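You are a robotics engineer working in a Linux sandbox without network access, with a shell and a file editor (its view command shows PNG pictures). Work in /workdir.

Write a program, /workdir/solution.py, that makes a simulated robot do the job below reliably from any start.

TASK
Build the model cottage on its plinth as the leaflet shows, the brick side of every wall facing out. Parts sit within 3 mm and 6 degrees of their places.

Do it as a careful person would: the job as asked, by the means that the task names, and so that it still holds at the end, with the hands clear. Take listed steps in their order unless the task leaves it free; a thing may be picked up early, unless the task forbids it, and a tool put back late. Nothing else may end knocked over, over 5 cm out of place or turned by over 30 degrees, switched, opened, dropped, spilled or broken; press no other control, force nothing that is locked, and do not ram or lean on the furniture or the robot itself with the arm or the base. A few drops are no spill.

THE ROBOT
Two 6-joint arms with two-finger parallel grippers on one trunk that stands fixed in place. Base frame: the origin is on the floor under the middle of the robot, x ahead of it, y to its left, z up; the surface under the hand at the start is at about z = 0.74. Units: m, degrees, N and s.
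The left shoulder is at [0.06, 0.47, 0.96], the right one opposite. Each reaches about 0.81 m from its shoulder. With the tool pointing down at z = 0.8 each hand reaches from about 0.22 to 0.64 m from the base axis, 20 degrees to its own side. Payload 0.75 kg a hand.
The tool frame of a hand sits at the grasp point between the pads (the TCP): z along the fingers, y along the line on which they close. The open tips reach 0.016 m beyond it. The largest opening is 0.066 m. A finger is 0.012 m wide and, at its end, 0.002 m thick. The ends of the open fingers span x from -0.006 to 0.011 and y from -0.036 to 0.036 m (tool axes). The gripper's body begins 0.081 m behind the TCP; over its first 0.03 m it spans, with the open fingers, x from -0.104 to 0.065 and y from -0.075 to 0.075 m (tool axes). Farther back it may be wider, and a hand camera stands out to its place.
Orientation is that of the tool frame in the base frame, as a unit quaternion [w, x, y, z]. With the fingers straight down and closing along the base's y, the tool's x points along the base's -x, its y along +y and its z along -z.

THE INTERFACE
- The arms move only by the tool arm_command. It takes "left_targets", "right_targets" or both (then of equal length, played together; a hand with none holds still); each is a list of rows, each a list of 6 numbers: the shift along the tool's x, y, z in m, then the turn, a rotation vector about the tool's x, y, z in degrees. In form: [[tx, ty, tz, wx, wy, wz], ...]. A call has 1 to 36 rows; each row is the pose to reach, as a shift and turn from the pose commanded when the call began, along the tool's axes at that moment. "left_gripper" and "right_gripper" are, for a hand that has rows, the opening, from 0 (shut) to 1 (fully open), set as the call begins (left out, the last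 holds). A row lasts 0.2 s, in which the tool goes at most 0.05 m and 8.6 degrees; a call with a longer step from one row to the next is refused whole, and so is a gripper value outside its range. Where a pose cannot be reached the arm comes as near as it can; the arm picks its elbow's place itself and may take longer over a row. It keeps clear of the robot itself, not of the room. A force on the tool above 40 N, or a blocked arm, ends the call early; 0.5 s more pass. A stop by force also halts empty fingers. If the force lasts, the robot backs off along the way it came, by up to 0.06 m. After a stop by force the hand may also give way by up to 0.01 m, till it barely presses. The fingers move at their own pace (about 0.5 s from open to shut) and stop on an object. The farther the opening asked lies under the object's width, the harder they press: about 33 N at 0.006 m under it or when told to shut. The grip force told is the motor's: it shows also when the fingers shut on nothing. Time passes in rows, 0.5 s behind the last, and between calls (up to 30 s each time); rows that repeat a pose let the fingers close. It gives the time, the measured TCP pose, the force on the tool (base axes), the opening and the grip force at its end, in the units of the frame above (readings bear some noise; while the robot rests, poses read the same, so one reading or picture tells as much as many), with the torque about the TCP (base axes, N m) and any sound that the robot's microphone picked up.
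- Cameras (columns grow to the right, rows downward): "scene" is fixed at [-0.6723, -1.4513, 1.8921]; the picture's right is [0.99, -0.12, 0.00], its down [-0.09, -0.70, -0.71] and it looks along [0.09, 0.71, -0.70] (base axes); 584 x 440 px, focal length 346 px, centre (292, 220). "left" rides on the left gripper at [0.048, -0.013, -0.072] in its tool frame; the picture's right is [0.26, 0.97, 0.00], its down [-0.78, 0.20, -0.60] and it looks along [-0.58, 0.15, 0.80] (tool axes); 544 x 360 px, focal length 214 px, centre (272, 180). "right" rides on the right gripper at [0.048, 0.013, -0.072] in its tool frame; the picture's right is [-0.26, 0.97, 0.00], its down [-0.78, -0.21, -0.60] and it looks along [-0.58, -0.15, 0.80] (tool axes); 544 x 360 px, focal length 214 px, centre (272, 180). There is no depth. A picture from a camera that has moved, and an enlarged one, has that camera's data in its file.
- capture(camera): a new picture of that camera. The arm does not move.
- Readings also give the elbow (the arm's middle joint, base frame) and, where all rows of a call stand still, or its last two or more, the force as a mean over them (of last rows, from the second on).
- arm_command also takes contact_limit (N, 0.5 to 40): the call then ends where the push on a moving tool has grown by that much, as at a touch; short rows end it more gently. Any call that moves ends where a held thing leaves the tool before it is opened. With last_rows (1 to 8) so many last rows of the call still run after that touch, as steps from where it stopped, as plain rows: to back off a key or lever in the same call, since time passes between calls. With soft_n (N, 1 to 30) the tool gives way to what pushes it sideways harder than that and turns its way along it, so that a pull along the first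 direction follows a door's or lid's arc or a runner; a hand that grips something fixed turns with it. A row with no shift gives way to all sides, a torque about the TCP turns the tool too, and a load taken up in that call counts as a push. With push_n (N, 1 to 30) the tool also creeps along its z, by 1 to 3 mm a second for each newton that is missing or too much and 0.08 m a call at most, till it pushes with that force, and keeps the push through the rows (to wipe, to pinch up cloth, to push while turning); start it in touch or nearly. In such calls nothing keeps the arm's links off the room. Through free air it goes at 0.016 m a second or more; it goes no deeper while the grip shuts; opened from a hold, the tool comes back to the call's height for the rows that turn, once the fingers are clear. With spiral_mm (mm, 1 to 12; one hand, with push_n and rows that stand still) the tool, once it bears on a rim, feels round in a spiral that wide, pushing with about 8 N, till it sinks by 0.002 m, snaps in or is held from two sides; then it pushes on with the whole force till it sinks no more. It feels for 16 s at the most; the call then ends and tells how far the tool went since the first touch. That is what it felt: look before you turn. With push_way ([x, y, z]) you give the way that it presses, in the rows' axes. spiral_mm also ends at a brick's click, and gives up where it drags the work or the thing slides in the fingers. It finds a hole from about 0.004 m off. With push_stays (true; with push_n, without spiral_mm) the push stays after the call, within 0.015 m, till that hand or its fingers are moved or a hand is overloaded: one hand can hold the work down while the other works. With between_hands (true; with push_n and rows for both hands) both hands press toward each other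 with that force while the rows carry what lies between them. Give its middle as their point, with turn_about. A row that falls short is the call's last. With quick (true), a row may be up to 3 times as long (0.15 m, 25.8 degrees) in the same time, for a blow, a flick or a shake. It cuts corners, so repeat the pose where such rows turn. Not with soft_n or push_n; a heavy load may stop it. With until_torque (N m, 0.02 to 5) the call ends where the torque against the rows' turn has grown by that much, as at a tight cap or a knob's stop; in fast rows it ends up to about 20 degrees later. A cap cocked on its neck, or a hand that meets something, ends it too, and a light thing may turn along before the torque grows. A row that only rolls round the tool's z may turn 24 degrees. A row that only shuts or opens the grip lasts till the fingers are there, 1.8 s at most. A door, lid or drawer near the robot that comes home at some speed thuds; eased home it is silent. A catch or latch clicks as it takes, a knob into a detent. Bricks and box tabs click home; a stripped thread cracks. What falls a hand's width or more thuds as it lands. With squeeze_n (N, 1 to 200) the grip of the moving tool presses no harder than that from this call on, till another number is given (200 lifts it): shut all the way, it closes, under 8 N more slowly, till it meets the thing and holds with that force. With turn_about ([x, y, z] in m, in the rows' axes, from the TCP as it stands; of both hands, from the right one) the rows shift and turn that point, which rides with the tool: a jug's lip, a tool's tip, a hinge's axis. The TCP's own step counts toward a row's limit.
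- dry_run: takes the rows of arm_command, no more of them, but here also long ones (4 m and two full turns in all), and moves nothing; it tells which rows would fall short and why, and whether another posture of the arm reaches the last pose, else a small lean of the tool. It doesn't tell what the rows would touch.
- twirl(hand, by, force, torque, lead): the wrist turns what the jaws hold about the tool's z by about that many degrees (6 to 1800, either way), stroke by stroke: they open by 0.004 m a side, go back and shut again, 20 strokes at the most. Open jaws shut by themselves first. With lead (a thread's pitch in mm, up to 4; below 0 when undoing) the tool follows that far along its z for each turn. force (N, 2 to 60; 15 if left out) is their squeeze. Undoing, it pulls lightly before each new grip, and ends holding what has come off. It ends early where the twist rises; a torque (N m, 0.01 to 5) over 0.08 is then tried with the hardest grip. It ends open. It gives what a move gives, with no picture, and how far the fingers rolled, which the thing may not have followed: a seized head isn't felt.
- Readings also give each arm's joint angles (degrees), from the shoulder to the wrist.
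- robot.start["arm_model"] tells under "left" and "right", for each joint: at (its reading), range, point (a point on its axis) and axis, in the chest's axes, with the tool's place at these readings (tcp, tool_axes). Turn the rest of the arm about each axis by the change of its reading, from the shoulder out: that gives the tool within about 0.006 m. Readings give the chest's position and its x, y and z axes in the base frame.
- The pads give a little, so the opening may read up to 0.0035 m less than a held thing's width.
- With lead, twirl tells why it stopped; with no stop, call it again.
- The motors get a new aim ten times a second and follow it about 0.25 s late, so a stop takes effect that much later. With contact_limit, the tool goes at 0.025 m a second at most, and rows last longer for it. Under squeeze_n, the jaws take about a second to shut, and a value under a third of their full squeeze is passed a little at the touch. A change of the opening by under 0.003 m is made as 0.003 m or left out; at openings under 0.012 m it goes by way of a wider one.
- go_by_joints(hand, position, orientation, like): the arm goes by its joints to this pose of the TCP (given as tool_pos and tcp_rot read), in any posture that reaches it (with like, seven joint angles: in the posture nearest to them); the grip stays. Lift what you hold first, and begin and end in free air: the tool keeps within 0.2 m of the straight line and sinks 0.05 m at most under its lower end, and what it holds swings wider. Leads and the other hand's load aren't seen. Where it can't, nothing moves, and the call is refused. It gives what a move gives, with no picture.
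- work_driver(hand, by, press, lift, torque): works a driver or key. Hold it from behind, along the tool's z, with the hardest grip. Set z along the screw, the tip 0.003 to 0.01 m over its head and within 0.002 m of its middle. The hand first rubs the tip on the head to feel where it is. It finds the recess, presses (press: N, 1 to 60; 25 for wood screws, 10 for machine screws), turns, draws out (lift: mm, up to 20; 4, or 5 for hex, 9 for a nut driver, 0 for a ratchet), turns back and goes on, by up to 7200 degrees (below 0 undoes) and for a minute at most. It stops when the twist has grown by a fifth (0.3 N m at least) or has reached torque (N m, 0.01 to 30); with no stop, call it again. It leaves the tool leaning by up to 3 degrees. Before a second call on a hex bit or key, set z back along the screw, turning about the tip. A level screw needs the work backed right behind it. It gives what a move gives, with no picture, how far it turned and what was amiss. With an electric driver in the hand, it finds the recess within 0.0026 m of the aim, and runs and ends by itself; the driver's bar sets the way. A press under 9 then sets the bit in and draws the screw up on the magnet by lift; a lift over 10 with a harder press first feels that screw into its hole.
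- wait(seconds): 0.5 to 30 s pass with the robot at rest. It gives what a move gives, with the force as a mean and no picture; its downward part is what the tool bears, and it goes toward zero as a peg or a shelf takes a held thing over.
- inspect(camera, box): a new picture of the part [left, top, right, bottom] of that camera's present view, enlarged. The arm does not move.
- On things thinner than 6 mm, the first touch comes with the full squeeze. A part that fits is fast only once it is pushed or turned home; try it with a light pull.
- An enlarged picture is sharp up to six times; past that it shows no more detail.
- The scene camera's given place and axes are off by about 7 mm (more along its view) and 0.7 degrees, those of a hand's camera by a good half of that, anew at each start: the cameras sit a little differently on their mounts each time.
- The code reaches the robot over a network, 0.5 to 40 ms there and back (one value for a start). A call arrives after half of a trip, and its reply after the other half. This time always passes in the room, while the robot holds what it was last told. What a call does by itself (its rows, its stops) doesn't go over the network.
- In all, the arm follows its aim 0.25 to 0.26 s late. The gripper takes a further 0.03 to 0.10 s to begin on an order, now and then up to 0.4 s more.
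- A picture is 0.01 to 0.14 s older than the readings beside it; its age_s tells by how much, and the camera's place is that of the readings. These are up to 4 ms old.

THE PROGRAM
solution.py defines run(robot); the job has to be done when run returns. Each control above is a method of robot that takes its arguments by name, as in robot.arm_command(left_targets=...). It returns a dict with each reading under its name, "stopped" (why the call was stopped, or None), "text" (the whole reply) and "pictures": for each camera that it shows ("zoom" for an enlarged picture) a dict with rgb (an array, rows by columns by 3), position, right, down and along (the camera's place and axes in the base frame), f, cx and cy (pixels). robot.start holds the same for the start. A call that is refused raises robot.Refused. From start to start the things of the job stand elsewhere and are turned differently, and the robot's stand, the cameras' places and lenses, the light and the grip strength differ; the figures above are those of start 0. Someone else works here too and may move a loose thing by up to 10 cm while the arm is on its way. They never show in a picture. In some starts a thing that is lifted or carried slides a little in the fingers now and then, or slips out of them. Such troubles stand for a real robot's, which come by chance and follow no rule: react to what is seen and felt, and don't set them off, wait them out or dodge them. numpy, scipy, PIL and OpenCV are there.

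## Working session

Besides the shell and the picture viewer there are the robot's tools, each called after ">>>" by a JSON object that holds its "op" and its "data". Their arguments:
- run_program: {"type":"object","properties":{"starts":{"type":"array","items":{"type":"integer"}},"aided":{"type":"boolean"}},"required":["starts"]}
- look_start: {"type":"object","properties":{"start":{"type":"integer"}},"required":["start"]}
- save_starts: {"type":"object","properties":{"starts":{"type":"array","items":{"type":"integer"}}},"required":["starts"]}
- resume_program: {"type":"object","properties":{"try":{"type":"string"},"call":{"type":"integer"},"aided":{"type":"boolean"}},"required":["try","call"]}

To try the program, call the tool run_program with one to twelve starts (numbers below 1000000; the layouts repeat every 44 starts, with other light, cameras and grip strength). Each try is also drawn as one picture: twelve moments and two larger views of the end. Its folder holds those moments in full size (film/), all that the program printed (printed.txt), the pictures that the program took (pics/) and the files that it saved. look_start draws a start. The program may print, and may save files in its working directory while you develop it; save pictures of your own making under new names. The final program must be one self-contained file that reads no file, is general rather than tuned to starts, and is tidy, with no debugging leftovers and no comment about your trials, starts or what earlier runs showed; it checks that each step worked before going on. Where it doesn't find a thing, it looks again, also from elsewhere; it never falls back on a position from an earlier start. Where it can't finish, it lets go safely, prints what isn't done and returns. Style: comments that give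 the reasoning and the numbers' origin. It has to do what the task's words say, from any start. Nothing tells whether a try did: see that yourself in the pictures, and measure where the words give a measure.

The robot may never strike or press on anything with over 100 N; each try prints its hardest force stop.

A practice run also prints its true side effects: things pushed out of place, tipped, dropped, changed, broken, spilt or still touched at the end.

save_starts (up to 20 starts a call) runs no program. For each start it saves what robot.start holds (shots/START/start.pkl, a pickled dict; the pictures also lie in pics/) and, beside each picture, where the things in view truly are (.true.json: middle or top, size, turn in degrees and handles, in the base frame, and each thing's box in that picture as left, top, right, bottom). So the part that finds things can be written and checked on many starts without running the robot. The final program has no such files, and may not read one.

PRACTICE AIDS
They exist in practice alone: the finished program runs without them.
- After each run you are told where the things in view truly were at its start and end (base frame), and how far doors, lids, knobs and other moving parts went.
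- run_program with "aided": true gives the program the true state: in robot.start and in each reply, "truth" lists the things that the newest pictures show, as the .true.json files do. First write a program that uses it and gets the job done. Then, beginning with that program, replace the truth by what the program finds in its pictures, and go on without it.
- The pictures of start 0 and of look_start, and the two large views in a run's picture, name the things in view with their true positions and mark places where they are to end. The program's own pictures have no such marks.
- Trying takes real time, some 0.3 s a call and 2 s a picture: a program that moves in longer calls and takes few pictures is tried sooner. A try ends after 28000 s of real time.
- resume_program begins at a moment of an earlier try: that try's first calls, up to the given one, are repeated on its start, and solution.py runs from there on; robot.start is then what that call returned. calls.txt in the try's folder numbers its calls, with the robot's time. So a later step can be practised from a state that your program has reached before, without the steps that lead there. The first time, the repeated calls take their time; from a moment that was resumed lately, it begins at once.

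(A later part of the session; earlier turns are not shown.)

```bash
cd /workdir/src; cat a_geometry.py b_shape.py
```

```text
import functools
import itertools

import cv2
import numpy as np
from scipy.linalg import hadamard
from scipy.optimize import least_squares
from scipy.sparse.csgraph import dijkstra
from scipy.spatial import ConvexHull
from scipy.spatial.transform import Rotation

# ----------------------------------------------------------------------------
# Poses: 4 x 4 matrices, in metres. A small change of a pose is six numbers,
# a turn about the pose's own origin and a shift, both along the base axes.
# ----------------------------------------------------------------------------
MM = 1e-3
DEG = np.pi / 180
EX, EY, EZ = np.eye(3)
RANDOM = np.random.default_rng(0)


def unit(v):
    v = np.asarray(v, float)
    return v / np.maximum(np.linalg.norm(v, axis=-1, keepdims=True), 1e-12)


def cross(a, b):
    """np.cross without its overhead."""
    return np.stack([a[..., 1] * b[..., 2] - a[..., 2] * b[..., 1],
                     a[..., 2] * b[..., 0] - a[..., 0] * b[..., 2],
                     a[..., 0] * b[..., 1] - a[..., 1] * b[..., 0]], -1)


def rot(vector):
    """Rotation matrices of one or many rotation vectors (radians)."""
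    vector = np.asarray(vector, float)
    if vector.ndim == 1:
        return cv2.Rodrigues(vector)[0]
    return Rotation.from_rotvec(vector.reshape(-1, 3)).as_matrix().reshape(vector.shape + (3,))


def rotvec(R):
    return Rotation.from_matrix(R).as_rotvec()


def pose(p=(0, 0, 0), R=np.eye(3)):
    p, R = np.asarray(p, float), np.asarray(R, float)
    T = np.zeros(np.broadcast_shapes(p.shape[:-1], R.shape[:-2]) + (4, 4))
    T[..., :3, :3], T[..., :3, 3], T[..., 3, 3] = R, p, 1
    return T


def upright(x, y, z, yaw=0.0):
    return pose((x, y, z), rot(EZ * yaw))


def inv(T):
    R = np.swapaxes(T[..., :3, :3], -1, -2)
    return pose(-(R @ T[..., :3, 3:])[..., 0], R)


def apply(T, points):
    return np.asarray(points) @ T[:3, :3].T + T[:3, 3]


def shifted(T, shift):
    return pose(T[..., :3, 3] + shift, T[..., :3, :3])


def nudged(T, change):
    change = np.asarray(change, float)
    return pose(T[..., :3, 3] + change[..., 3:], rot(change[..., :3]) @ T[..., :3, :3])


def change_to(A, B):
    """The change that takes pose A to pose B."""
    turn = rotvec(B[..., :3, :3] @ np.swapaxes(A[..., :3, :3], -1, -2))
    return np.concatenate([turn, B[..., :3, 3] - A[..., :3, 3]], -1)


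def apart(A, B):
    """Distance and angle between two poses."""
    d = change_to(A, B)
    return np.linalg.norm(d[..., 3:], axis=-1), np.linalg.norm(d[..., :3], axis=-1)


def yaw_of(T):
    return np.arctan2(T[1, 0], T[0, 0])


def spread(turn, shift):
    """Six standard deviations from degrees and millimetres (one value or three each)."""
    return np.r_[np.broadcast_to(turn, 3) * DEG, np.broadcast_to(shift, 3) * MM]


def distinct(ways):
    """Directions without those that repeat an earlier one or its opposite."""
    ways = unit(ways)
    return ways[~np.triu(np.abs(ways @ ways.T) > 0.9995, 1).any(0)]


class Solid:
    """A convex body, for hiding and for collisions."""

    def __init__(self, corners):
        hull = ConvexHull(corners)
        self.corners = np.asarray(corners, float)[hull.vertices]
        keep = np.unique(hull.equations.round(5), axis=0, return_index=True)[1]
        self.planes = hull.equations[keep]      # inside where n.x + d <= 0
        self.middle = (self.corners.min(0) + self.corners.max(0)) / 2
        self.radius = np.linalg.norm(self.corners - self.middle, axis=1).max()
        self.normals = distinct(self.planes[:, :3])
        on = np.abs(self.corners @ self.planes[:, :3].T + self.planes[:, 3]) < 1e-6
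        a, b = np.nonzero(np.triu(on @ on.T.astype(int) >= 2, 1))
        self.ways = distinct(self.corners[a] - self.corners[b])

    def gap(self, other, T):
        """The widest gap to another body, whose poses in this one's axes are T (separating axes)."""
        turn = np.swapaxes(T[:, :3, :3], 1, 2)
        crossed = cross((other.ways @ turn)[:, :, None], self.ways).reshape(len(T), -1, 3)
        axes = np.concatenate([self.normals + 0 * T[:, :1, :3], other.normals @ turn,
                               unit(crossed + 1e-9 * self.normals[0])], 1).transpose(0, 2, 1)
        mine, theirs = self.corners @ axes, (other.corners @ turn + T[:, None, :3, 3]) @ axes
        return np.maximum(theirs.min(1) - mine.max(1), mine.min(1) - theirs.max(1)).max(1)

    def near(self, points):
        return ((points @ self.planes[:, :3].T + self.planes[:, 3]).max(-1) < 0.01).any()

    def entry(self, eyes, points, grow):
        """Where sight lines enter the body, grown by so much: as a share of the way from the eye
        to the point, or 1 where they do not."""
        ray = points - eyes
        eyes = eyes + 0 * ray
        along = np.clip((ray * (self.middle - eyes)).sum(1) / (ray * ray).sum(1), 0, 1)
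        miss = eyes + along[:, None] * ray - self.middle
        near = np.flatnonzero((miss * miss).sum(1) < (self.radius + 2 * abs(grow)) ** 2)
        share = np.ones(len(points))
        if len(near):
            start = eyes[near] @ self.planes[:, :3].T + self.planes[:, 3] - grow
            rate = ray[near] @ self.planes[:, :3].T
            t = -start / np.where(np.abs(rate) < 1e-12, 1e-12, rate)
            enter = np.where(rate < 0, t, 0).max(1)
            leave = np.where(rate >= 0, t, 1).min(1)
            # A camera's own housing hides nothing.
            share[near] = np.where((enter < leave) & (start.max(1) > 0.004), enter, 1)
        return share


def clearance(moving, fixed, cap):
    """The least gap, up to `cap`, between moving bodies [(solid, n poses)] and fixed ones [(solid, pose)]."""
    gaps = np.full(len(moving[0][1]), cap)
    bounds = np.array([(c.min(0), c.max(0)) for c in (apply(T, solid.corners) for solid, T in fixed)])
    for solid, T in moving if len(gaps) else ():
        corners = solid.corners @ np.swapaxes(T[:, :3, :3], 1, 2) + T[:, None, :3, 3]
        low, high = corners.min(1), corners.max(1)
        for k in np.flatnonzero(np.maximum(low.min(0) - bounds[:, 1], bounds[:, 0] - high.max(0)).max(1) < cap):
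            least = np.maximum(low - bounds[k, 1], bounds[k, 0] - high).max(1)
            near = np.flatnonzero((least < gaps) & (gaps > 0))
            if len(near):
                gap = fixed[k][0].gap(solid, inv(fixed[k][1]) @ T[near])
                gaps[near] = np.minimum(gaps[near], np.maximum(least[near], gap))
    return gaps


def box_corners(x, y, z):
    return np.array(list(itertools.product(x, y, z)), float)


def grid(x, y, z, pitch):
    """Points that fill a rectangle, at one or more heights."""
    steps = [np.arange(low, high + 1e-9, pitch) for low, high in (x, y)]
    return np.stack(np.meshgrid(*steps, z), -1).reshape(-1, 3)
from a_geometry import *  # DEV

# ----------------------------------------------------------------------------
# Shapes: what a thing looks like (edges, coloured patches) and the room it takes.
# ----------------------------------------------------------------------------
# How the logarithm of (red, green, blue) changes across an edge, toward its marked side.
BRIGHTER = unit([1, 1, 1])
BRICKIER = unit([1, 0.3, 0])
WARMER = unit([1, 0, -1])
ANY = np.zeros(3)
MATERIALS = ["table", "wood", "cobble", "floor", "brick", "mortar", "tenon", "plaster",
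             "slate", "clay", "green", "black"]


class Shape:
    """Built in millimetres, kept in metres."""

    def __init__(self, pitch=4.0):
        self.pitch = pitch      # spacing of the points along edges
        self.solids, self.rounds, self._edges, self._fine, self._patches = [], [], [], [], []

    def edge(self, a, b, face, other=None, side=None, tone=ANY, fine=False):
        """A straight edge on one face, or between two. `tone` is the change of colour toward
        `side`. Fine edges repeat every few millimetres and so help only a fit that is nearly right."""
        a, b = np.array(a, float), np.array(b, float)
        n = max(1, round(np.linalg.norm(b - a) / self.pitch))
        face = unit(face)
        other = face if other is None else unit(other)
        side = -unit(face + other) if side is None else unit(side)
        for t in (np.arange(n) + 0.5) / n:
            self._edges.append([(a + t * (b - a)) * MM, unit(b - a), side, tone, face, other])
            self._fine.append(fine)

    def outline(self, corners, face, tone, skip=(), fine=False):
        """The border of a flat convex figure whose inside differs from its ground by `tone`."""
        corners = np.array(corners, float)
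        for i, (a, b) in enumerate(zip(corners, np.roll(corners, -1, 0))):
            if i not in skip:
                side = np.cross(face, b - a)
                self.edge(a, b, face, side=side * np.sign(side @ (corners.mean(0) - a)), tone=tone, fine=fine)

    def patch(self, corners, face, material, where=None):
        """A rectangle of one material; `where` picks the points that belong to it."""
        corner, u, _, v = np.array(corners, float)
        u, v = u - corner, v - corner
        nu, nv = (max(1, round(np.linalg.norm(w) / (1.8 * self.pitch))) for w in (u, v))
        area = np.linalg.norm(np.cross(u, v)) / (nu * nv) * MM * MM
        for i, j in itertools.product(range(nu), range(nv)):
            p = corner + u * (i + 0.5) / nu + v * (j + 0.5) / nv
            if where is None or where(p):
                self._patches.append(np.r_[p * MM, unit(face), area, MATERIALS.index(material)])

    def solid(self, corners):
        self.solids.append(Solid(np.array(corners, float) * MM))

    def creases(self, corners, rise, skip=(), ends=(0, 1), material=None):
        """The edges of a figure swept along `rise`, but for the sides in `skip`; the figure's
        corners run anticlockwise as seen from the end of `rise`."""
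        low, rise = np.array(corners, float), np.array(rise, float)
        walls = unit(np.cross(np.roll(low, -1, 0) - low, rise))
        for i, (a, b) in enumerate(zip(low, np.roll(low, -1, 0))):
            if np.cross(walls[i - 1], walls[i]) @ rise > 0 and not {i, (i - 1) % len(low)} & set(skip):
                self.edge(a, a + rise, walls[i], walls[i - 1])
            if i not in skip:
                for end in ends:
                    self.edge(a + end * rise, b + end * rise, walls[i], rise * (2 * end - 1))
                if material:
                    self.patch([a, b, b + rise, a + rise], walls[i], material)

    def box(self, x, y, z, material=None, ends=(0, 1)):
        self.solid(box_corners(x, y, z))
        self.creases(level(x, y, z[0]), (0, 0, z[1] - z[0]), ends=ends, material=material)
        for end in ends if material else ():
            self.patch(level(x, y, z[end]), EZ * (2 * end - 1), material)

    def turned(self, z, radius, material, rims=(0, 1)):
        """A cylinder or cone about the z axis: heights and radii at its two ends."""
        self.solid(np.r_[circle(0, 0, z[0], radius[0], 8), circle(0, 0, z[1], radius[1], 8)])
        share = np.linspace(0, 1, 2 * max(1, round((z[1] - z[0]) / self.pitch)) + 1)[1::2]
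        self.rounds.append(((z[0] + share * (z[1] - z[0])) * MM, (radius[0] + share * (radius[1] - radius[0])) * MM,
                            (radius[1] - radius[0]) / (z[1] - z[0])))
        for end in rims:
            ring = circle(0, 0, z[end], radius[end], 16)
            for a, b in zip(ring, np.roll(ring, -1, 0)):
                self.edge(a, b, (a + b) * [1, 1, 0], EZ * (2 * end - 1))
        low, high = (circle(0, 0, height, sum(radius) / 2, 8) for height in z)
        for i in range(8):
            self.patch([low[i - 1], low[i], high[i], high[i - 1]], (low[i - 1] + low[i]) * [1, 1, 0], material)

    def finish(self):
        self.edges, self.fine = np.array(self._edges).reshape(-1, 6, 3), np.array(self._fine, bool)
        self.patches = np.array(self._patches).reshape(-1, 8)
        self.corners = np.concatenate([s.corners for s in self.solids])
        self.bounds = Solid(box_corners(*zip(self.corners.min(0), self.corners.max(0))))
        self.middle = self.bounds.middle
        return self


def level(x, y, z):
    """The corners of a level rectangle."""
    return np.array([(x[0], y[0], z), (x[1], y[0], z), (x[1], y[1], z), (x[0], y[1], z)], float)


def panel(x, y, z):
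    """The corners of an upright rectangle along x."""
    return level(x, z, y)[:, [0, 2, 1]]


def circle(x, y, z, radius, n=12):
    """A polygon whose sides touch the circle at their middles."""
    a = (np.arange(n) + 0.5) * 2 * np.pi / n
    r = radius / np.cos(np.pi / n)
    return np.c_[x + r * np.cos(a), y + r * np.sin(a), np.full(n, z)]
```

```bash
cd /workdir/src; cat c_kit.py c_robot.py
```

```text
from b_shape import *  # DEV

# ----------------------------------------------------------------------------
# The kit, in millimetres, as measured in close pictures. A part's z = 0 is the level
# of the plinth's top when it is built in; its front (bricks, door knob) faces -y.
# ----------------------------------------------------------------------------
TABLE = 0.74
PLINTH_TOP = TABLE + 0.026
PIER_SOCKETS = [(-65, -26), (65, -26), (65, 64), (-65, 64)]
STACK_SOCKET, DOOR_SLOT, LAMP_HOLE = (30, 19), (-22, -18.4), (88.5, -68)
FLOOR, PATH = ((-65, 65), (-26, 64)), ((-37, -1), (-86, -26))
HOLES = [((x - u, x + u), (y - v, y + v)) for (x, y), u, v in
         [(p, 10.5, 10.5) for p in PIER_SOCKETS + [STACK_SOCKET]] + [(DOOR_SLOT, 17.7, 4.2), (LAMP_HOLE, 6, 6)]]
COURSE, BRICK, JOINT, RELIEF = 9, 21, 0.7, 0.7     # half a joint; how far bricks stand proud
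QUARTERS = [rot(EZ * k * np.pi / 2).round() for k in range(4)]


def within(x, y, areas, by=0.0):
    return np.any([(u[0] - by < x) & (x < u[1] + by) & (v[0] - by < y) & (y < v[1] + by) for u, v in areas], 0)


def plinth_shape():
    """Origin: the middle of the top; x to the right and y away, seen from the door."""
    s = Shape(6)
    s.box((-105, 105), (-86, 86), (-26, 0))
    for x, y in HOLES[:-1]:
        s.outline(level(x, y, 0), EZ, -BRIGHTER)
    s.outline(circle(*LAMP_HOLE, 0, 6), EZ, -BRIGHTER)
    for a, b, side in (((-53, -26), (53, -26), EY), ((-53, 64), (53, 64), -EY),
                       ((-65, -14), (-65, 52), EX), ((65, -14), (65, 52), -EX)):
        s.edge(a + (0,), b + (0,), EZ, side=side, tone=WARMER)
    s.patch(level(*FLOOR, 0), EZ, "floor", lambda p: not within(p[0], p[1], HOLES, 2))
    s.patch(level((-105, 105), (-86, 86), 0), EZ, "cobble", lambda p: not within(p[0], p[1], HOLES + [FLOOR, PATH], 5))
    for row in range(14):
        y = -86 + (row + 0.5) * 172 / 14
        for x in np.arange(-96 - 9 * (row % 2), 106, 18):
            for side, half in ((EX, 8.4), (-EX, 8.4), (EY, 5.55), (-EY, 5.55)):
                p = np.array([x, y, 0]) - side * half
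                if abs(p[0]) < 103 and abs(p[1]) < 84 and not within(p[0], p[1], HOLES + [FLOOR], 2.5):
                    way = np.cross(EZ, side)
                    s.edge(p - way, p + way, EZ, side=side, tone=BRIGHTER, fine=True)
    return s.finish()


def add_courses(s, x, y, rows, turn):
    """The level joints on a column's side."""
    s.patch(panel(x, y, (0, rows * COURSE)) @ turn.T, turn @ -EY, "brick")
    for row in range(rows):
        face = panel((x[0] + 1, x[1] - 1), y - RELIEF, (row * COURSE + JOINT, (row + 1) * COURSE - JOINT))
        s.outline(face @ turn.T, turn @ -EY, BRICKIER, fine=True, skip=(1, 3) + (0,) * (row == 0) + (2,) * (row == rows - 1))


def add_tenon(s, depth):
    s.solid(box_corners((-9, 9), (-9, 9), (-depth, 0)))
    s.creases(level((-9, 9), (-9, 9), 1.5 - depth), (0, 0, depth - 1.5), ends=(0,), material="tenon")
    s.patch(level((-9, 9), (-9, 9), -depth), -EZ, "tenon")


def pier_shape():
    """The grooves face +x and +y, as on the front left corner."""
    s = Shape(3.5)
    half, groove, back, mouth, top = 11.3, 3.55, 6, 5.65, 72
    for x, y in (((-half, back), (-half, back)), ((groove, half), (groove, half)),
                 ((-half, half), (-half, -groove)), ((-half, -groove), (-half, half))):
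        s.solid(box_corners(x, y, (0, top)))
    add_tenon(s, 15)
    out = half + RELIEF / 2
    for turn, swap in ((QUARTERS[0], [0, 1, 2]), (QUARTERS[3], [1, 0, 2])):
        add_courses(s, (-half, half), -half, 8, turn)
        add_courses(s, (-half, -groove) if swap[0] == 0 else (groove, half), -half, 8, QUARTERS[1 + swap[0]])

        def edge(a, b, *faces):
            s.edge(*(np.array(v, float)[swap] for v in (a, b) + faces))

        edge((-half, -out, top), (half, -out, top), -EY, EZ)
        edge((-half, -out, 0), (half, -out, 0), -EY, -EZ)
        edge((out, -out, 0), (out, -out, top), EX, -EY)
        edge((out, -half, 0), (out, -groove, 0), EX, -EZ)
        edge((half, groove, 0), (half, half, 0), EX, -EZ)
        edge((out, -half, top), (out, -mouth, top), EX, EZ)
        edge((half, mouth, top), (half, half, top), EX, EZ)
        edge((out, -groove - 0.3, 0), (out, -groove - 0.3, top - 4), EX, EY)
        edge((half, groove, 0), (half, groove, top - 4), EX, -EY)
        rim = np.array([(half, -mouth, top), (back - 0.7, -mouth, top), (back - 0.7, mouth, top), (half, mouth, top)])
        s.outline(rim[:, swap], EZ, ANY, skip=(3,))
        s.patch(np.array([(half, -3, 0), (half, half, 0), (half, half, top), (half, -3, top)])[:, swap], EX[swap], "mortar")
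    s.edge((-out, -out, 0), (-out, -out, top), -EX, -EY)
    s.edge((half, half, 0), (half, half, top), EX, EY)
    s.patch(level((-half, back), (-half, back), top), EZ, "mortar")
    return s.finish()


def add_bricks(s, half, rows, gaps):
    """Running bond from the left on the front of a wall; `gaps` are left bare."""
    def bare(x, z):
        return abs(x) > (half(z) if callable(half) else half) or bool(gaps) and within(x, z, gaps)

    left = -(half(rows[0] * COURSE) if callable(half) else half)
    s.patch(panel((left, -left), -3, (rows[0] * COURSE, rows[1] * COURSE)), -EY, "brick", lambda p: not bare(p[0], p[2]))
    for row in range(*rows):
        z = (row + 0.5) * COURSE
        for x in np.arange(left + BRICK / 2 * (1 - row % 2), -left + BRICK / 2, BRICK):
            for dx, dz, side in [(dx, sign * 3.8, -sign * EZ) for dx in (-5, 5) for sign in (-1, 1)] + [(-9.8, 0, EX), (9.8, 0, -EX)]:
                p, way = np.array([x + dx, -3.5, z + dz]), np.cross(EY, side)
                if not any(bare(p[0] + k * side[0], p[2] + k * side[2]) for k in (-2, 2)) and p[2] > 1:
                    s.edge(p - way, p + way, -EY, side=side, tone=BRICKIER, fine=True)


def add_window(s, x):
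    s.outline(panel((x - 12.4, x + 12.4), -3.9, (26.7, 54)), -EY, BRIGHTER)
    for u, z in itertools.product((x - 5.6, x + 5.6), (34.1, 46.7)):
        s.outline(panel((u - 4.4, u + 4.4), -3.8, (z - 4.95, z + 4.95)), -EY, -BRIGHTER, fine=True)
    return (x - 12.5, x + 12.5), (26.5, 54.5)


def add_slab(s, outline, field, plastered):
    """A wall's outline (x, z), the ends of its brickwork, and the plaster on its back."""
    s.creases([(x, 3, z) for x, z in outline], (0, -6, 0), material="mortar")
    for sign in (-1, 1):
        s.edge((sign * (field - JOINT), -3.3, 0), (sign * (field - JOINT), -3.3, 72), -EY, side=-sign * EX, tone=BRICKIER)
    back = panel((-field, field), 3.2, (plastered, 72))
    s.outline(back, EY, BRIGHTER, skip=(0,) * (plastered == 0) + (2,) * (len(outline) != 9))
    s.patch(back, EY, "plaster")


def wall_shape(doorway):
    s = Shape(5)
    x = 58.5
    if doorway:
        for u, z in (((-x, -36.2), (0, 72)), ((-7.8, x), (0, 72)), ((-37, -7), (54, 72))):
            s.solid(box_corners(u, (-3, 3), z))
        add_slab(s, [(-x, 0), (-36.2, 0), (-36.2, 54), (-7.8, 54), (-7.8, 0), (x, 0), (x, 72), (-x, 72)], 52.5, 54)
        s.patch(panel((-x, x), 3, (0, 54)), EY, "mortar", lambda p: not -36 < p[0] < -8)
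        gaps = [((-36, -8), (-1, 54)), add_window(s, 23.5)]
    else:
        s.solid(box_corners((-x, x), (-3, 3), (0, 72)))
        add_slab(s, [(-x, 0), (x, 0), (x, 72), (-x, 72)], 52.5, 0)
        gaps = [(u, (row * COURSE, (row + 1) * COURSE)) for row, u in
                enumerate([(0, 21), (-10.5, 10.5), (-21, 21), (-31.5, 31.5), (-21, 42)], 3)]
        s.patch(panel((-x, x), -3, (0, 72)), -EY, "mortar", lambda p: within(p[0], p[2], gaps))
        for u, z in gaps:
            s.outline(panel(u, -3.3, z), -EY, -BRICKIER, skip=(0, 2))
    add_bricks(s, 52.5, (0, 8), gaps + [((-x, x), (72, 80))])
    return s.finish()


def gable_shape():
    s = Shape(5)
    x, eaves, apex = 38.5, 54.5, 121
    head = [(eaves, 72), (eaves, 74), (0, apex), (-eaves, 74), (-eaves, 72)]
    s.solid(box_corners((-x, x), (-3, 3), (0, 72)))
    s.solid([(u, y, z) for u, z in head for y in (-3, 3)])
    add_slab(s, [(-x, 0), (x, 0), (x, 72)] + head + [(-x, 72)], 32.5, 0)

    def half(z):
        return min(eaves, (apex - z) * eaves / 47)

    s.patch(panel((-eaves, eaves), 3, (72, apex)), EY, "mortar", lambda p: abs(p[0]) < half(p[2]))
    add_bricks(s, 32.5, (0, 8), [add_window(s, 0)])
    add_bricks(s, half, (8, 13), [])
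    return s.finish()


def door_shape():
    s = Shape(3)
    s.box((-16, 16), (-2.5, 2.5), (-10, 58), "green")
    for x, z in itertools.product(((-9.8, -2), (2, 9.8)), ((5, 22), (28, 49.5))):
        s.outline(panel(x, -2.8, z), -EY, BRIGHTER, fine=True)
    s.outline(circle(10.5, 25, -3.5, 1.4, 6)[:, [0, 2, 1]], -EY, WARMER, fine=True)
    return s.finish()


def stack_shape():
    s = Shape(4)
    s.box((-10.5, 10.5), (-10.5, 10.5), (0, 153))
    s.patch(level((-10.3, 10.3), (-10.3, 10.3), 153), EZ, "mortar")
    for turn in QUARTERS:
        add_courses(s, (-10.3, 10.3), -10.3, 17, turn)
    add_tenon(s, 16)
    s.turned((153, 161.5), (3.8, 3.8), "tenon", rims=(0,))
    s.turned((161.5, 163), (3.8, 2.4), "tenon", rims=(1,))
    return s.finish()


def lamp_shape():
    s = Shape(3)
    for z, radius, material, rims in (
            ((-15, 0), (4.4, 4.4), "black", (0,)), ((0, 12), (7.8, 7.8), "black", (0,)),
            ((12, 18.5), (7.8, 4), "black", ()), ((18.5, 58.5), (4, 4), "black", ()),
            ((58.5, 74), (6.5, 6.5), "plaster", (0,)), ((74, 75.5), (8.5, 8.5), "black", (0,)),
            ((75.5, 82), (8.5, 1.5), "black", (0,))):
        s.turned(z, radius, material, rims)
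    return s.finish()


def pot_shape():
    s = Shape(2)
    s.turned((0, 4.5), (9, 9), "clay", (0,))
    s.turned((4.5, 20), (8, 8), "clay", ())
    s.turned((20, 24), (9, 9), "clay", (0, 1))
    s.outline(circle(0, 0, 24, 4.4, 16), EZ, -BRIGHTER)
    s.outline(circle(0, 0, 0, 5.4, 16), -EZ, -BRIGHTER)
    s.patch(level((-9, 9), (-9, 9), 24), EZ, "clay", lambda p: 5 < np.hypot(p[0], p[1]) < 9)
    return s.finish()


ROOF_APEX = 56.5      # of the underside, above the lower edge of the eaves


def roof_shape():
    """Origin: in the middle between the lower edges of the eaves."""
    s = Shape(6)
    half, hole, eaves, lip, thick, crest, fin = 86, (17.5, 42.5), 65, (68, 4), 6.5, 72, 5
    slope = ROOF_APEX / eaves
    up, hole_edge = unit([0, slope, 1]), ROOF_APEX + thick - 12.5 * slope
    for sign in (-1, 1):
        def section(y, x):
            return np.array([(x, y, ROOF_APEX - y * slope), (x, eaves, 0), (x, *lip),
                             (x, y, ROOF_APEX + thick - y * slope)]) * [1, sign, 1]

        for y, x in ((0, (-half, hole[0])), (0, (hole[1], half)), (12.5, hole)):
            s.solid(np.r_[section(y, x[0]), section(y, x[1])])
        s.creases(section(0, -sign * half), (2 * half * sign, 0, 0), skip=(3,))
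        s.patch(np.r_[section(8, -half)[2:], section(8, half)[:1:-1]], up * [1, sign, 1], "slate",
                lambda p: not (hole[0] < p[0] < hole[1] and abs(p[1]) < 13))
        s.patch(np.r_[section(0, -half)[:2], section(0, half)[1::-1]], -up * [1, sign, 1], "black")
        foot = ROOF_APEX + thick - fin * slope
        rim = np.array([(hole[0], fin, foot), (hole[0], 12.5, hole_edge), (hole[1], 12.5, hole_edge), (hole[1], fin, foot)])
        s.outline(rim * [1, sign, 1], up * [1, sign, 1], ANY, skip=(3,))
        for x in ((-half, hole[0]), (hole[1], half)):
            s.edge((x[0], sign * fin, foot), (x[1], sign * fin, foot), sign * EY, side=EZ, tone=WARMER)
            if sign > 0:
                ridge = [(fin, foot), (fin, crest - 2.4), (fin - 2.2, crest), (2.2 - fin, crest), (-fin, crest - 2.4), (-fin, foot)]
                s.solid([(u, y, z) for u in x for y, z in ridge])
                s.creases([(x[0], y, z) for y, z in ridge], (x[1] - x[0], 0, 0), skip=(5,), material="clay")
    return s.finish()


def board_shape(rails):
    """Origin: on the table under the middle. Rails: x, y, height, and the holes in them."""
    s = Shape(9)
    s.box((-125, 125), (-145, 145), (0, 8), "wood", ends=(1,))
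    for x, y, height, holes in rails:
        s.box(x, y, (8, height), "wood", ends=(1,))
        for u, v, a, b in holes:
            s.outline(level((u - a, u + a), (v - b, v + b), height), EZ, -BRIGHTER)
    return s.finish()


def leaflet_shape():
    """A card that leans back by 35 degrees, and the room of its stand. Origin: on the table under the middle."""
    s = Shape(10)
    card = np.array([(-210, -94, 0), (210, -94, 0), (210, 92, 266), (-210, 92, 266)])
    s.outline(card, (0, -266, 186), ANY)
    s.solid(np.r_[card, box_corners((-210, 210), (130,), (0, 266))])
    for material in MATERIALS:      # its pictures show them all
        s.patch(card / 100, EZ, material)
    return s.finish()


PIER_RACK = [(85, y) for y in (-108, -36, 36, 108)]
WALL_RACK = {"doorway wall": -115, "weathered wall": -50, "first gable": 25, "second gable": 100}
SHAPES = {
    "plinth": plinth_shape(), "pier": pier_shape(), "doorway wall": wall_shape(True),
    "weathered wall": wall_shape(False), "gable": gable_shape(), "door": door_shape(), "stack": stack_shape(),
    "lamp post": lamp_shape(), "pot": pot_shape(), "roof": roof_shape(), "leaflet": leaflet_shape(),
    "wall board": board_shape([((68, 102), (-130, 130), 26, [(x, y, 11, 11) for x, y in PIER_RACK])] + [
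        ((-117, 21), (y - 12, y + 12), 30, [(-48, y, 41 if "gable" in name else 61, 5.5)]) for name, y in WALL_RACK.items()]),
    "roof board": board_shape([((-119, 119), (-102, -68), 26, [(-85, -85, 17.7, 4.2)])])}


def site(x, y, yaw=0, z=0):
    return upright(x * MM, y * MM, z * MM, yaw * DEG)


# Where the parts are kept on the two boards. The piers may be anywhere round the wall board.
RACKS = {"wall board": {name: site(-48, y, 0, 10) for name, y in WALL_RACK.items()},
         "roof board": {"door": site(-85, -85, 0, 26), "stack": site(85, -85, 0, 26), "lamp post": site(-20, -85, 0, 26),
                        "pot": site(100, -12, 0, 8), "roof": site(-20, 60, 0, 8)}}
# The leaflet's steps: the parts of a step, and their places on the plinth. Like parts may swap.
# Door and stack are one step there; the door comes first, as the stack would be in the hand's way.
# For the same reason the back piers come before the front ones.
STEPS = [
    (["door"], [site(*DOOR_SLOT)]),
    (["stack"], [site(*STACK_SOCKET)]),
    ([f"pier {k + 1}" for k in range(4)], [site(*PIER_SOCKETS[k], 90 * k) for k in (2, 3, 1, 0)]),
    (["first gable", "second gable"], [site(-65, 19, -90), site(65, 19, 90)]),
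    (["doorway wall"], [site(0, -26)]),
    (["weathered wall"], [site(0, 64, 180)]),
    (["roof"], [site(0, 19, 0, 121 - ROOF_APEX)]),
    (["lamp post"], [site(*LAMP_HOLE)]),
    (["pot"], [site(*STACK_SOCKET, 0, 153)])]
from c_kit import *  # DEV


def block_shape(*bodies):
    s = Shape()
    for corners in bodies:
        s.solid(corners)
    return s.finish()


@functools.lru_cache(maxsize=None)
def hand_shape(side, opening):
    """A hand in the tool's axes, its fingers so many whole millimetres apart; measured in
    pictures from the other hand."""
    finger = (np.r_[box_corners((-3, 7), (0, 2), (16,)), box_corners((-18, 19), (4, 21.5), (-30,)),
                    box_corners((-27, 27), (5, 28), (-52,))],
              box_corners((12, 32), (5, 26), (-55, -39)), np.r_[box_corners((-25, 25), (4, 28), (-60, -52)),
                                                               box_corners((-17, 17), (4, 28), (-76,))])
    lens = np.array([55, -14 if side == "left" else 14, -81])
    return block_shape(
        *((corners + [0, opening / 2, 0]) * [1, sign, 1] for corners in finger for sign in (1, -1)),
        np.r_[box_corners((-18, 18), (-76, 76), (-98, -74)), box_corners((-24, 24), (-25, 25), (-98, -80))],  # rail
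        box_corners((-70, 16), (-23, 23), (-136, -85)),                                      # motor
        box_corners((-23, 23), (-23, 23), (-13, 13)) @ rot(EY * 25 * DEG).T + [-86, 0, -117],  # idle camera
        box_corners((-9, 9), (-9, 9), (-9, 9)) @ rot(EY * -36 * DEG).T + lens,               # camera
        box_corners((25, 50), (lens[1] - 4, lens[1] + 4), (-90, -78)),                       # its stalk
        np.r_[circle(0, 0, -132, 38, 8), circle(0, 0, -230, 38, 8)])                         # wrist


FOREARM_SHAPE = block_shape(np.r_[circle(0, 0, -30, 36, 8), circle(0, 0, 300, 36, 8)])
# The table, and the robot's own platform and mast (base axes).
SURROUNDINGS = block_shape(box_corners((100, 1500), (-1200, 1200), (600, 1000 * TABLE)),
                           box_corners((-300, 140), (-560, 560), (600, 980)),
                           box_corners((-300, 100), (-130, 130), (980, 1900)))
# Until the kit has been looked at, or while a part is missing, the hands stay over the tallest part
# (the stack on the plinth), and farther out over the leaflet.
UNKNOWN = block_shape(box_corners((200, 900), (-700, 700), (700, 930)), box_corners((700, 900), (-400, 400), (700, 1020)))
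# Other things lie beyond the boards at either side. Origin: on the table midway between the boards.
OUTSKIRTS = block_shape(box_corners((-150, 480), (-800, -440), (0, 50)), box_corners((-150, 480), (520, 800), (0, 50)))
```

```bash
cd /workdir/src; cat d_fit.py e_kinematics.py
```

```text
from b_shape import *  # DEV

# ----------------------------------------------------------------------------
# Fitting poses to the edges in pictures
# ----------------------------------------------------------------------------
HAND_SLACK = spread(0.4, 2)     # what calibration leaves of a hand's error


class View:
    """A picture, the frame (a key of the fit's poses) that its camera rides on, the pose of that
    frame as the arm told it, and the shape of the hand in it."""

    def __init__(self, picture, frame, tool, mount, hand):
        self.frame, self.tool, self.mount, self.hand = frame, tool, mount, hand
        self.slack = HAND_SLACK
        self.rgb = np.asarray(picture["rgb"])
        self.f = picture["f"]
        self.centre = np.array([picture["cx"], picture["cy"]]) - 0.5    # pixel middles count
        self.size = np.array(self.rgb.shape[1::-1])
        # Logarithms make contrasts independent of the light; the floor keeps grain in the dark down.
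        floor = 4 + 0.08 * float(self.rgb.mean())
        self.log = np.log(cv2.GaussianBlur(self.rgb.astype(np.float32), (0, 0), 0.7) + floor)

    def kept(self):
        """Gives the picture a frame of its own, so that the arm may move on."""
        self.frame = id(self)
        return self

    def camera(self, poses):
        return poses[self.frame] @ self.mount

    def project(self, camera, points):
        local = (points - camera[:3, 3]) @ camera[:3, :3]
        depth = np.maximum(local[..., 2], 1e-3)
        return local[..., :2] * (self.f / depth)[..., None] + self.centre, depth

    def inside(self, pixels, border=3):
        return ((pixels > border) & (pixels < self.size - 1 - border)).all(-1)

    def rays(self, step):
        """Sight lines of depth 1 through the middles of blocks of pixels (camera's axes)."""
        blocks = np.dstack(np.meshgrid(*(np.arange(n // step) for n in self.size)))
        return np.dstack([((blocks + 0.5) * step - 0.5 - self.centre) / self.f, np.ones(blocks.shape[:2])])

    def open(self):
        """Which pixels the hand leaves free."""
        rays = self.rays(4)
        free = unhidden(self.mount[:3, 3], apply(self.mount, rays.reshape(-1, 3)), [("hand", self.hand, np.eye(4))], 1.5 * MM)
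        return cv2.resize(free.reshape(rays.shape[:2]).astype(np.float32), tuple(self.size)) > 0.9

    def gradient(self, camera, points, normals):
        """How a point's picture moves along its normal when the point moves (px per m)."""
        local = (points - camera[:3, 3]) @ camera[:3, :3]
        slope = -(normals * local[:, :2]).sum(1) / local[:, 2]
        return (np.c_[normals, slope] * (self.f / local[:, 2])[:, None]) @ camera[:3, :3].T


def unhidden(eyes, points, bodies, grow, owner=None):
    """Which points none of the bodies [(name, shape, pose)] hides. They count as grown by so
    much, as their places are unsure; not so the one that the points lie on."""
    free = np.ones(len(points), bool)
    for name, shape, T in bodies if len(points) else ():
        back = inv(T)
        local_eyes, local = apply(back, eyes), apply(back, points)
        if shape.bounds.entry(local_eyes, local, max(grow, 0)).min() < 1 or shape.bounds.near(local_eyes):
            for solid in shape.solids:
                free &= solid.entry(local_eyes, local, -0.4 * MM if name == owner else grow) == 1
    return free


def edge_points(shape, eye, sharpness):
    """The edge points that face an eye (shape's axes): place, way, marked side, tone. Fine edges
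    count where a millimetre on their face covers enough of the picture (`sharpness`: focal length)."""
    E = shape.edges
    distance = np.linalg.norm(eye - E[:, 0], axis=1)
    sight = (eye - E[:, 0]) / distance[:, None]
    facing = np.maximum((sight * E[:, 4]).sum(1), (sight * E[:, 5]).sum(1))
    flat = (E[:, 4] == E[:, 5]).all(1)
    across = np.abs((cross(sight, E[:, 1]) * E[:, 2]).sum(1))
    keep = facing > np.where(flat, 0.15, 0.0)      # a pattern seen at under 9 degrees is a blur
    keep &= ~shape.fine | (sharpness * across * MM / distance > 0.5)
    found = [E[keep, :4]]
    for z, radius, slope in shape.rounds:      # the outline of bodies turned about z
        c = (radius + slope * (eye[2] - z)) / max(np.hypot(eye[0], eye[1]), 1e-6)
        for sign in (-1, 1):
            angle = np.arctan2(eye[1], eye[0]) + sign * np.arccos(np.clip(c, -1, 1))
            out = np.c_[np.cos(angle), np.sin(angle), 0 * angle]
            found.append(np.stack([out * radius[:, None] + z[:, None] * EZ, unit(out * slope + EZ), -out,
                                   0 * out], 1)[np.abs(c) < 0.95])
    return np.concatenate(found)


class Trace:
    """The edge points of one thing in one view, and the contrast across each of them."""

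    def __init__(self, view, name, bodies, poses, most, fine):
        self.view, self.name = view, name
        camera, T = view.camera(poses), poses[name]
        E = edge_points(bodies[name], apply(inv(T), camera[:3, 3]), view.f * fine)
        E = E[view.inside(view.project(camera, apply(T, E[:, 0]))[0])]
        if len(E) > 2 * most:
            E = E[RANDOM.permutation(len(E))[:2 * most]]
        about = [(n, shape, poses[n]) for n, shape in {**bodies, view.frame: view.hand}.items() if shape]
        E = E[unhidden(camera[:3, 3], apply(T, E[:, 0]), about, 1.2 * MM, name)]
        if len(E) > most:
            E = E[RANDOM.permutation(len(E))[:most]]
        self.E = E

    def lay(self, poses):
        """Pixels of the points, and the unit normals there toward the marked side."""
        view, T = self.view, poses[self.name]
        camera = view.camera(poses)
        pixels, ahead, aside = (view.project(camera, apply(T, self.E[:, 0] + d))[0]
                                for d in (0, self.E[:, 1] * 1e-4, self.E[:, 2] * 1e-4))
        normals = unit(ahead - pixels)[:, ::-1] * [1, -1]
        return pixels, normals * np.where((normals * (aside - pixels)).sum(1) < 0, -1, 1)[:, None]

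    def measure(self, poses, reach):
        """Reads the contrast along every normal, `reach` pixels each way, and finds its peaks."""
        self.pixels, self.normals = self.lay(poses)
        steps = np.arange(-reach - 2, reach + 3)
        line = self.pixels[:, None] + steps[:, None] * self.normals[:, None]
        along = (self.normals[:, ::-1] * [1, -1])[:, None]
        profile = sum(cv2.remap(self.view.log, (line + k * along).astype(np.float32), None, cv2.INTER_LINEAR,
                                borderMode=cv2.BORDER_REPLICATE) for k in (-1.5, 0, 1.5)) / 3
        change = profile[:, 2:] - profile[:, :-2]
        tone = self.E[:, 3]
        known = tone.any(1)[:, None]
        contrast = np.where(known, np.einsum("nsc,nc->ns", change, tone), 0.7 * np.linalg.norm(change, axis=2))
        before, here, after = contrast[:, :-2], contrast[:, 1:-1], contrast[:, 2:]
        peak = (here >= before) & (here > after) & (here > 0.025)
        self.offsets = steps[2:-2] + np.where(peak, 0.5 * (before - after), 0) / np.where(
            peak, before + after - 2 * here, -1)
        # Strength saturates, so that a faint edge in the shade counts nearly like one in the sun;
        # a ripple beside a much stronger edge counts less.
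        strongest = cv2.dilate(np.abs(here).astype(np.float32), np.ones((1, 7), np.uint8))
        self.strength = np.where(peak, here / (np.abs(here) + 0.06 + 0.25 * strongest) / 0.8, 0)

    def best_edges(self, moved, width):
        """For points that have moved so far along their normals (one row of them each): the way
        to the best edge within about `width` pixels, and its weight."""
        gaps = self.offsets[:, None] - moved[:, :, None]
        votes = self.strength[:, None] / (1 + (gaps / width) ** 2) ** 2
        best = votes.argmax(2)[:, :, None]
        return [np.take_along_axis(w, best, 2)[:, :, 0] for w in (gaps, votes)]

    def pull(self, poses, width):
        """The points, their pixels per metre, the ways to their edges and the weights of these."""
        view = self.view
        camera = view.camera(poses)
        points = apply(poses[self.name], self.E[:, 0])
        moved = ((view.project(camera, points)[0] - self.pixels) * self.normals).sum(1)
        gap, weight = self.best_edges(moved[:, None], width)
        return points, view.gradient(camera, points, self.normals), gap[:, 0], weight[:, 0]


def skew(v):
    return np.array([[0, -v[2], v[1]], [v[2], 0, -v[0]], [-v[1], v[0], 0]])


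def variance(gradient, width):
    """Neighbouring points err alike, so each counts as good to a pixel and 0.25 mm only."""
    return max(1.0, width / 2) ** 2 + (gradient ** 2).sum(1) * (0.25 * MM) ** 2


class Fit:
    """Gauss-Newton fit of the poses of hands and things to pictures and to what is known beforehand.

    priors: name -> (parent or None, pose in the parent, six deviations along the pose's own axes).
    A frame without a prior stays where it is. bodies: name -> shape."""

    def __init__(self, views, poses, priors, bodies, traced, most=350):
        self.views, self.poses, self.priors, self.bodies = views, dict(poses), priors, bodies
        self.traced, self.most = traced, most
        self.slot = {name: slice(6 * i, 6 * i + 6) for i, name in enumerate(priors)}
        self.traces, self.cov = [], None

    def trace(self, fine):
        traces = (Trace(v, n, self.bodies, self.poses, self.most, fine) for v in self.views for n in self.traced)
        self.traces = [t for t in traces if len(t.E) >= 4]

    def prior_terms(self):
        n = 6 * len(self.slot)
        H, g, cost = np.zeros((n, n)), np.zeros(n), 0.0
        for name, (parent, mean, sigma) in self.priors.items():
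            T = self.poses[name]
            expected = mean if parent is None else self.poses[parent] @ mean
            J = np.zeros((6, n))
            J[:, self.slot[name]] = np.eye(6)
            if parent in self.slot:
                J[:, self.slot[parent]] = -np.eye(6)
                J[3:, self.slot[parent]][:, :3] = skew(T[:3, 3] - self.poses[parent][:3, 3])
            W = np.kron(np.eye(2), expected[:3, :3].T) / sigma[:, None]
            J, r = W @ J, W @ change_to(T, expected)
            H, g, cost = H + J.T @ J, g + J.T @ r, cost + r @ r
        return H, g, cost

    def jacobian(self, trace, points, gradient):
        J = np.zeros((len(points), 6 * len(self.slot)))
        for frame, sign in ((trace.name, 1), (trace.view.frame, -1)):
            if frame in self.slot:
                J[:, self.slot[frame]] += sign * np.c_[cross(points - self.poses[frame][:3, 3], gradient), gradient]
        return J

    def move(self, change):
        for name, slot in self.slot.items():
            self.poses[name] = nudged(self.poses[name], change[slot])
        return self

    def settle(self, widths=(2.5, 1.5), fine=True):
        self.trace(fine)
        for width in widths:
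            for trace in self.traces:
                trace.measure(self.poses, int(2 * width + 3))
            for _ in range(3):
                H, g, _ = self.prior_terms()
                for trace in self.traces:
                    points, gradient, gap, weight = trace.pull(self.poses, width)
                    J, weight = self.jacobian(trace, points, gradient), weight / variance(gradient, width)
                    H, g = H + J.T @ (J * weight[:, None]), g + J.T @ (weight * gap)
                self.cov = np.linalg.inv(H)
                self.move(self.cov @ g)
        return self

    def hunt(self, starts=150, finalists=4):
        """Settles from many starts at once, since parallel edges make false hollows. The starts run
        on the contrasts read once along the present normals; the best few are then fitted in full."""
        self.trace(fine=False)
        if not self.traces:
            return self.settle()
        H, g, _ = self.prior_terms()
        changes = RANDOM.normal(size=(starts, len(g))) @ np.linalg.cholesky(np.linalg.inv(H)).T
        changes *= np.linspace(0, 1.6, starts)[:, None]
        terms = []
        for trace in self.traces:
            points = apply(self.poses[trace.name], trace.E[:, 0])
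            gradient = trace.view.gradient(trace.view.camera(self.poses), points, trace.lay(self.poses)[1])
            J = self.jacobian(trace, points, gradient)
            reach = int(min(45, np.percentile(np.abs(J @ changes.T), 97) + 5))
            trace.measure(self.poses, reach)
            terms.append((trace, J, gradient, np.arange(-reach - 5, reach + 6)))
        for width, rounds in ((4, 3), (2, 3)):
            tables = [trace.best_edges(steps + np.zeros((len(J), 1)), width) for trace, J, _, steps in terms]
            for _ in range(rounds):
                Hs, gs = H + np.zeros((starts, 1, 1)), g - changes @ H
                score = changes @ g - 0.5 * ((changes @ H) * changes).sum(1)
                for (trace, J, gradient, steps), (gaps, votes) in zip(terms, tables):
                    moved = changes @ J.T
                    at = np.arange(len(J)), np.clip(np.rint(moved).astype(int) - steps[0], 0, len(steps) - 1)
                    weight = votes[at] / variance(gradient, width)
                    Hs = Hs + (weight @ (J[:, :, None] * J[:, None]).reshape(len(J), -1)).reshape(Hs.shape)
                    gs, score = gs + (weight * (gaps[at] + steps[at[1]] - moved)) @ J, score + votes[at].sum(1)
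                changes = changes + np.linalg.solve(Hs, gs[:, :, None])[:, :, 0]
        shifts, chosen = changes @ np.concatenate([J for _, J, _, _ in terms]).T, []
        for i in np.argsort(-score):
            if len(chosen) < finalists and all(np.abs(shifts[i] - shifts[k]).mean() > 2 for k in chosen):
                chosen.append(i)
        fits = [Fit(self.views, self.poses, self.priors, self.bodies, self.traced, self.most).move(changes[i])
                .settle((3,), fine=False).settle() for i in chosen]
        return max(fits, key=Fit.merit)

    def merit(self):
        """The mean support of all things, less what the fit costs against the priors."""
        votes = [self.support(name) for name in self.traced]
        return (sum(s * n for s, n in votes) - 0.5 * self.prior_terms()[2]) / (sum(n for _, n in votes) + 10)

    def support(self, name, frame=None):
        """The share of a thing's edge points that lie on an edge, and how many are in sight."""
        traces = [t for t in self.traces if t.name == name and frame in (None, t.view.frame)]
        if not traces:
            return 0.0, 0
        weights = np.concatenate([t.pull(self.poses, 1.8)[3] for t in traces])
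        return float(weights.mean()), len(weights)

    def doubt(self, name, other, point):
        """The largest standard deviation of one thing's place against another's, at a point."""
        J = np.zeros((3, len(self.cov)))
        for frame, sign in ((name, 1), (other, -1)):
            J[:, self.slot[frame]] = sign * np.c_[-skew(point - self.poses[frame][:3, 3]), np.eye(3)]
        return np.sqrt(np.linalg.eigvalsh(J @ self.cov @ J.T).max())
from a_geometry import *  # DEV

# ----------------------------------------------------------------------------
# The arms. Lengths are those of robot.start["arm_model"]. The left arm counts its
# three roll joints the other way round; here both count like the right one.
# ----------------------------------------------------------------------------
SIDES = ("left", "right")
SHOULDER = {"left": np.array([0.06, 0.47, 0.96]), "right": np.array([0.06, -0.47, 0.96])}
JOINT_SIGN = {"left": np.array([-1, 1, 1, -1, 1, -1]), "right": np.ones(6)}
ELBOW_OFFSET, UPPER_ARM, FOREARM, HAND = 0.05955, 0.3, 0.3, 0.19975


def about(axis, angle):
    """Rotations about y (axis 1) or z (axis 2) for an array of angles."""
    i, j = (2, 0) if axis == 1 else (0, 1)
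    R = np.zeros(np.shape(angle) + (3, 3))
    R[..., axis, axis] = 1
    R[..., i, i] = R[..., j, j] = np.cos(angle)
    R[..., j, i] = np.sin(angle)
    R[..., i, j] = -R[..., j, i]
    return R


def chain(side, q):
    """For joint angles (..., 6): the tool's pose, the joints' axes and points on them."""
    R0 = about(2, q[..., 0])
    R1 = R0 @ about(1, q[..., 1])
    R2 = R0 @ about(1, q[..., 1] + q[..., 2])
    R3 = R2 @ about(2, q[..., 3])
    R4 = R3 @ about(1, q[..., 4])
    elbow = SHOULDER[side] + R1 @ [ELBOW_OFFSET, 0, UPPER_ARM]
    wrist = elbow + FOREARM * R2[..., 2]
    tool = pose(wrist + HAND * R4[..., 2], R4 @ about(2, q[..., 5]))
    shoulder = SHOULDER[side] + 0 * elbow
    axes = np.stack([R0[..., 2], R0[..., 1], R0[..., 1], R2[..., 2], R3[..., 1], R4[..., 2]], -2)
    return tool, axes, np.stack([shoulder, shoulder, elbow, wrist, wrist, wrist], -2)


def forward(side, q):
    return chain(side, np.asarray(q))[0]


def joint_jacobian(side, q):
    tool, axes, points = chain(side, q)
    return np.c_[axes, cross(axes, tool[:3, 3] - points)].T


def inverse(side, T):
    """Joint angles (elbow up, wrist bent forward) for tool poses; NaN where out of reach."""
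    wrist = T[..., :3, 3] - HAND * T[..., :3, 2] - SHOULDER[side]
    out, up = np.hypot(wrist[..., 0], wrist[..., 1]), wrist[..., 2]
    span, link = np.hypot(out, up), np.hypot(ELBOW_OFFSET, UPPER_ARM)
    kink = np.arctan2(ELBOW_OFFSET, UPPER_ARM)
    with np.errstate(invalid="ignore"):
        bend = np.arccos((span ** 2 - link ** 2 - FOREARM ** 2) / (2 * link * FOREARM))
    lift = np.arctan2(out, up) - np.arctan2(FOREARM * np.sin(bend), link + FOREARM * np.cos(bend))
    q0, q1, q2 = np.arctan2(wrist[..., 1], wrist[..., 0]), lift - kink, bend + kink
    M = np.swapaxes(about(2, q0) @ about(1, q1 + q2), -1, -2) @ T[..., :3, :3]
    return np.stack([q0, q1, q2, np.arctan2(M[..., 1, 2], M[..., 0, 2]),
                     np.arccos(np.clip(M[..., 2, 2], -1, 1)), np.arctan2(M[..., 2, 1], -M[..., 2, 0])], -1)


def read_joints(side, reply):
    """The motors' angles. They are told to 0.1 degree only; the places of the elbow and the
    tool, told to 0.1 mm, sharpen them."""
    q = np.delete(reply[side + "_joint angles"], 2) * DEG * JOINT_SIGN[side]
    tool, axes, points = chain(side, q)
    elbow = cross(axes, points[2] - points).T * (np.arange(6) < 2)
    A = np.r_[np.eye(6) / (0.03 * DEG), np.r_[joint_jacobian(side, q)[3:], elbow] / (0.1 * MM)]
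    miss = np.r_[reply[side + "_tool_pos"] - tool[:3, 3], reply[side + "_elbow"] - points[2]]
    return q + np.linalg.lstsq(A, np.r_[np.zeros(6), miss / (0.1 * MM)], rcond=None)[0]
```

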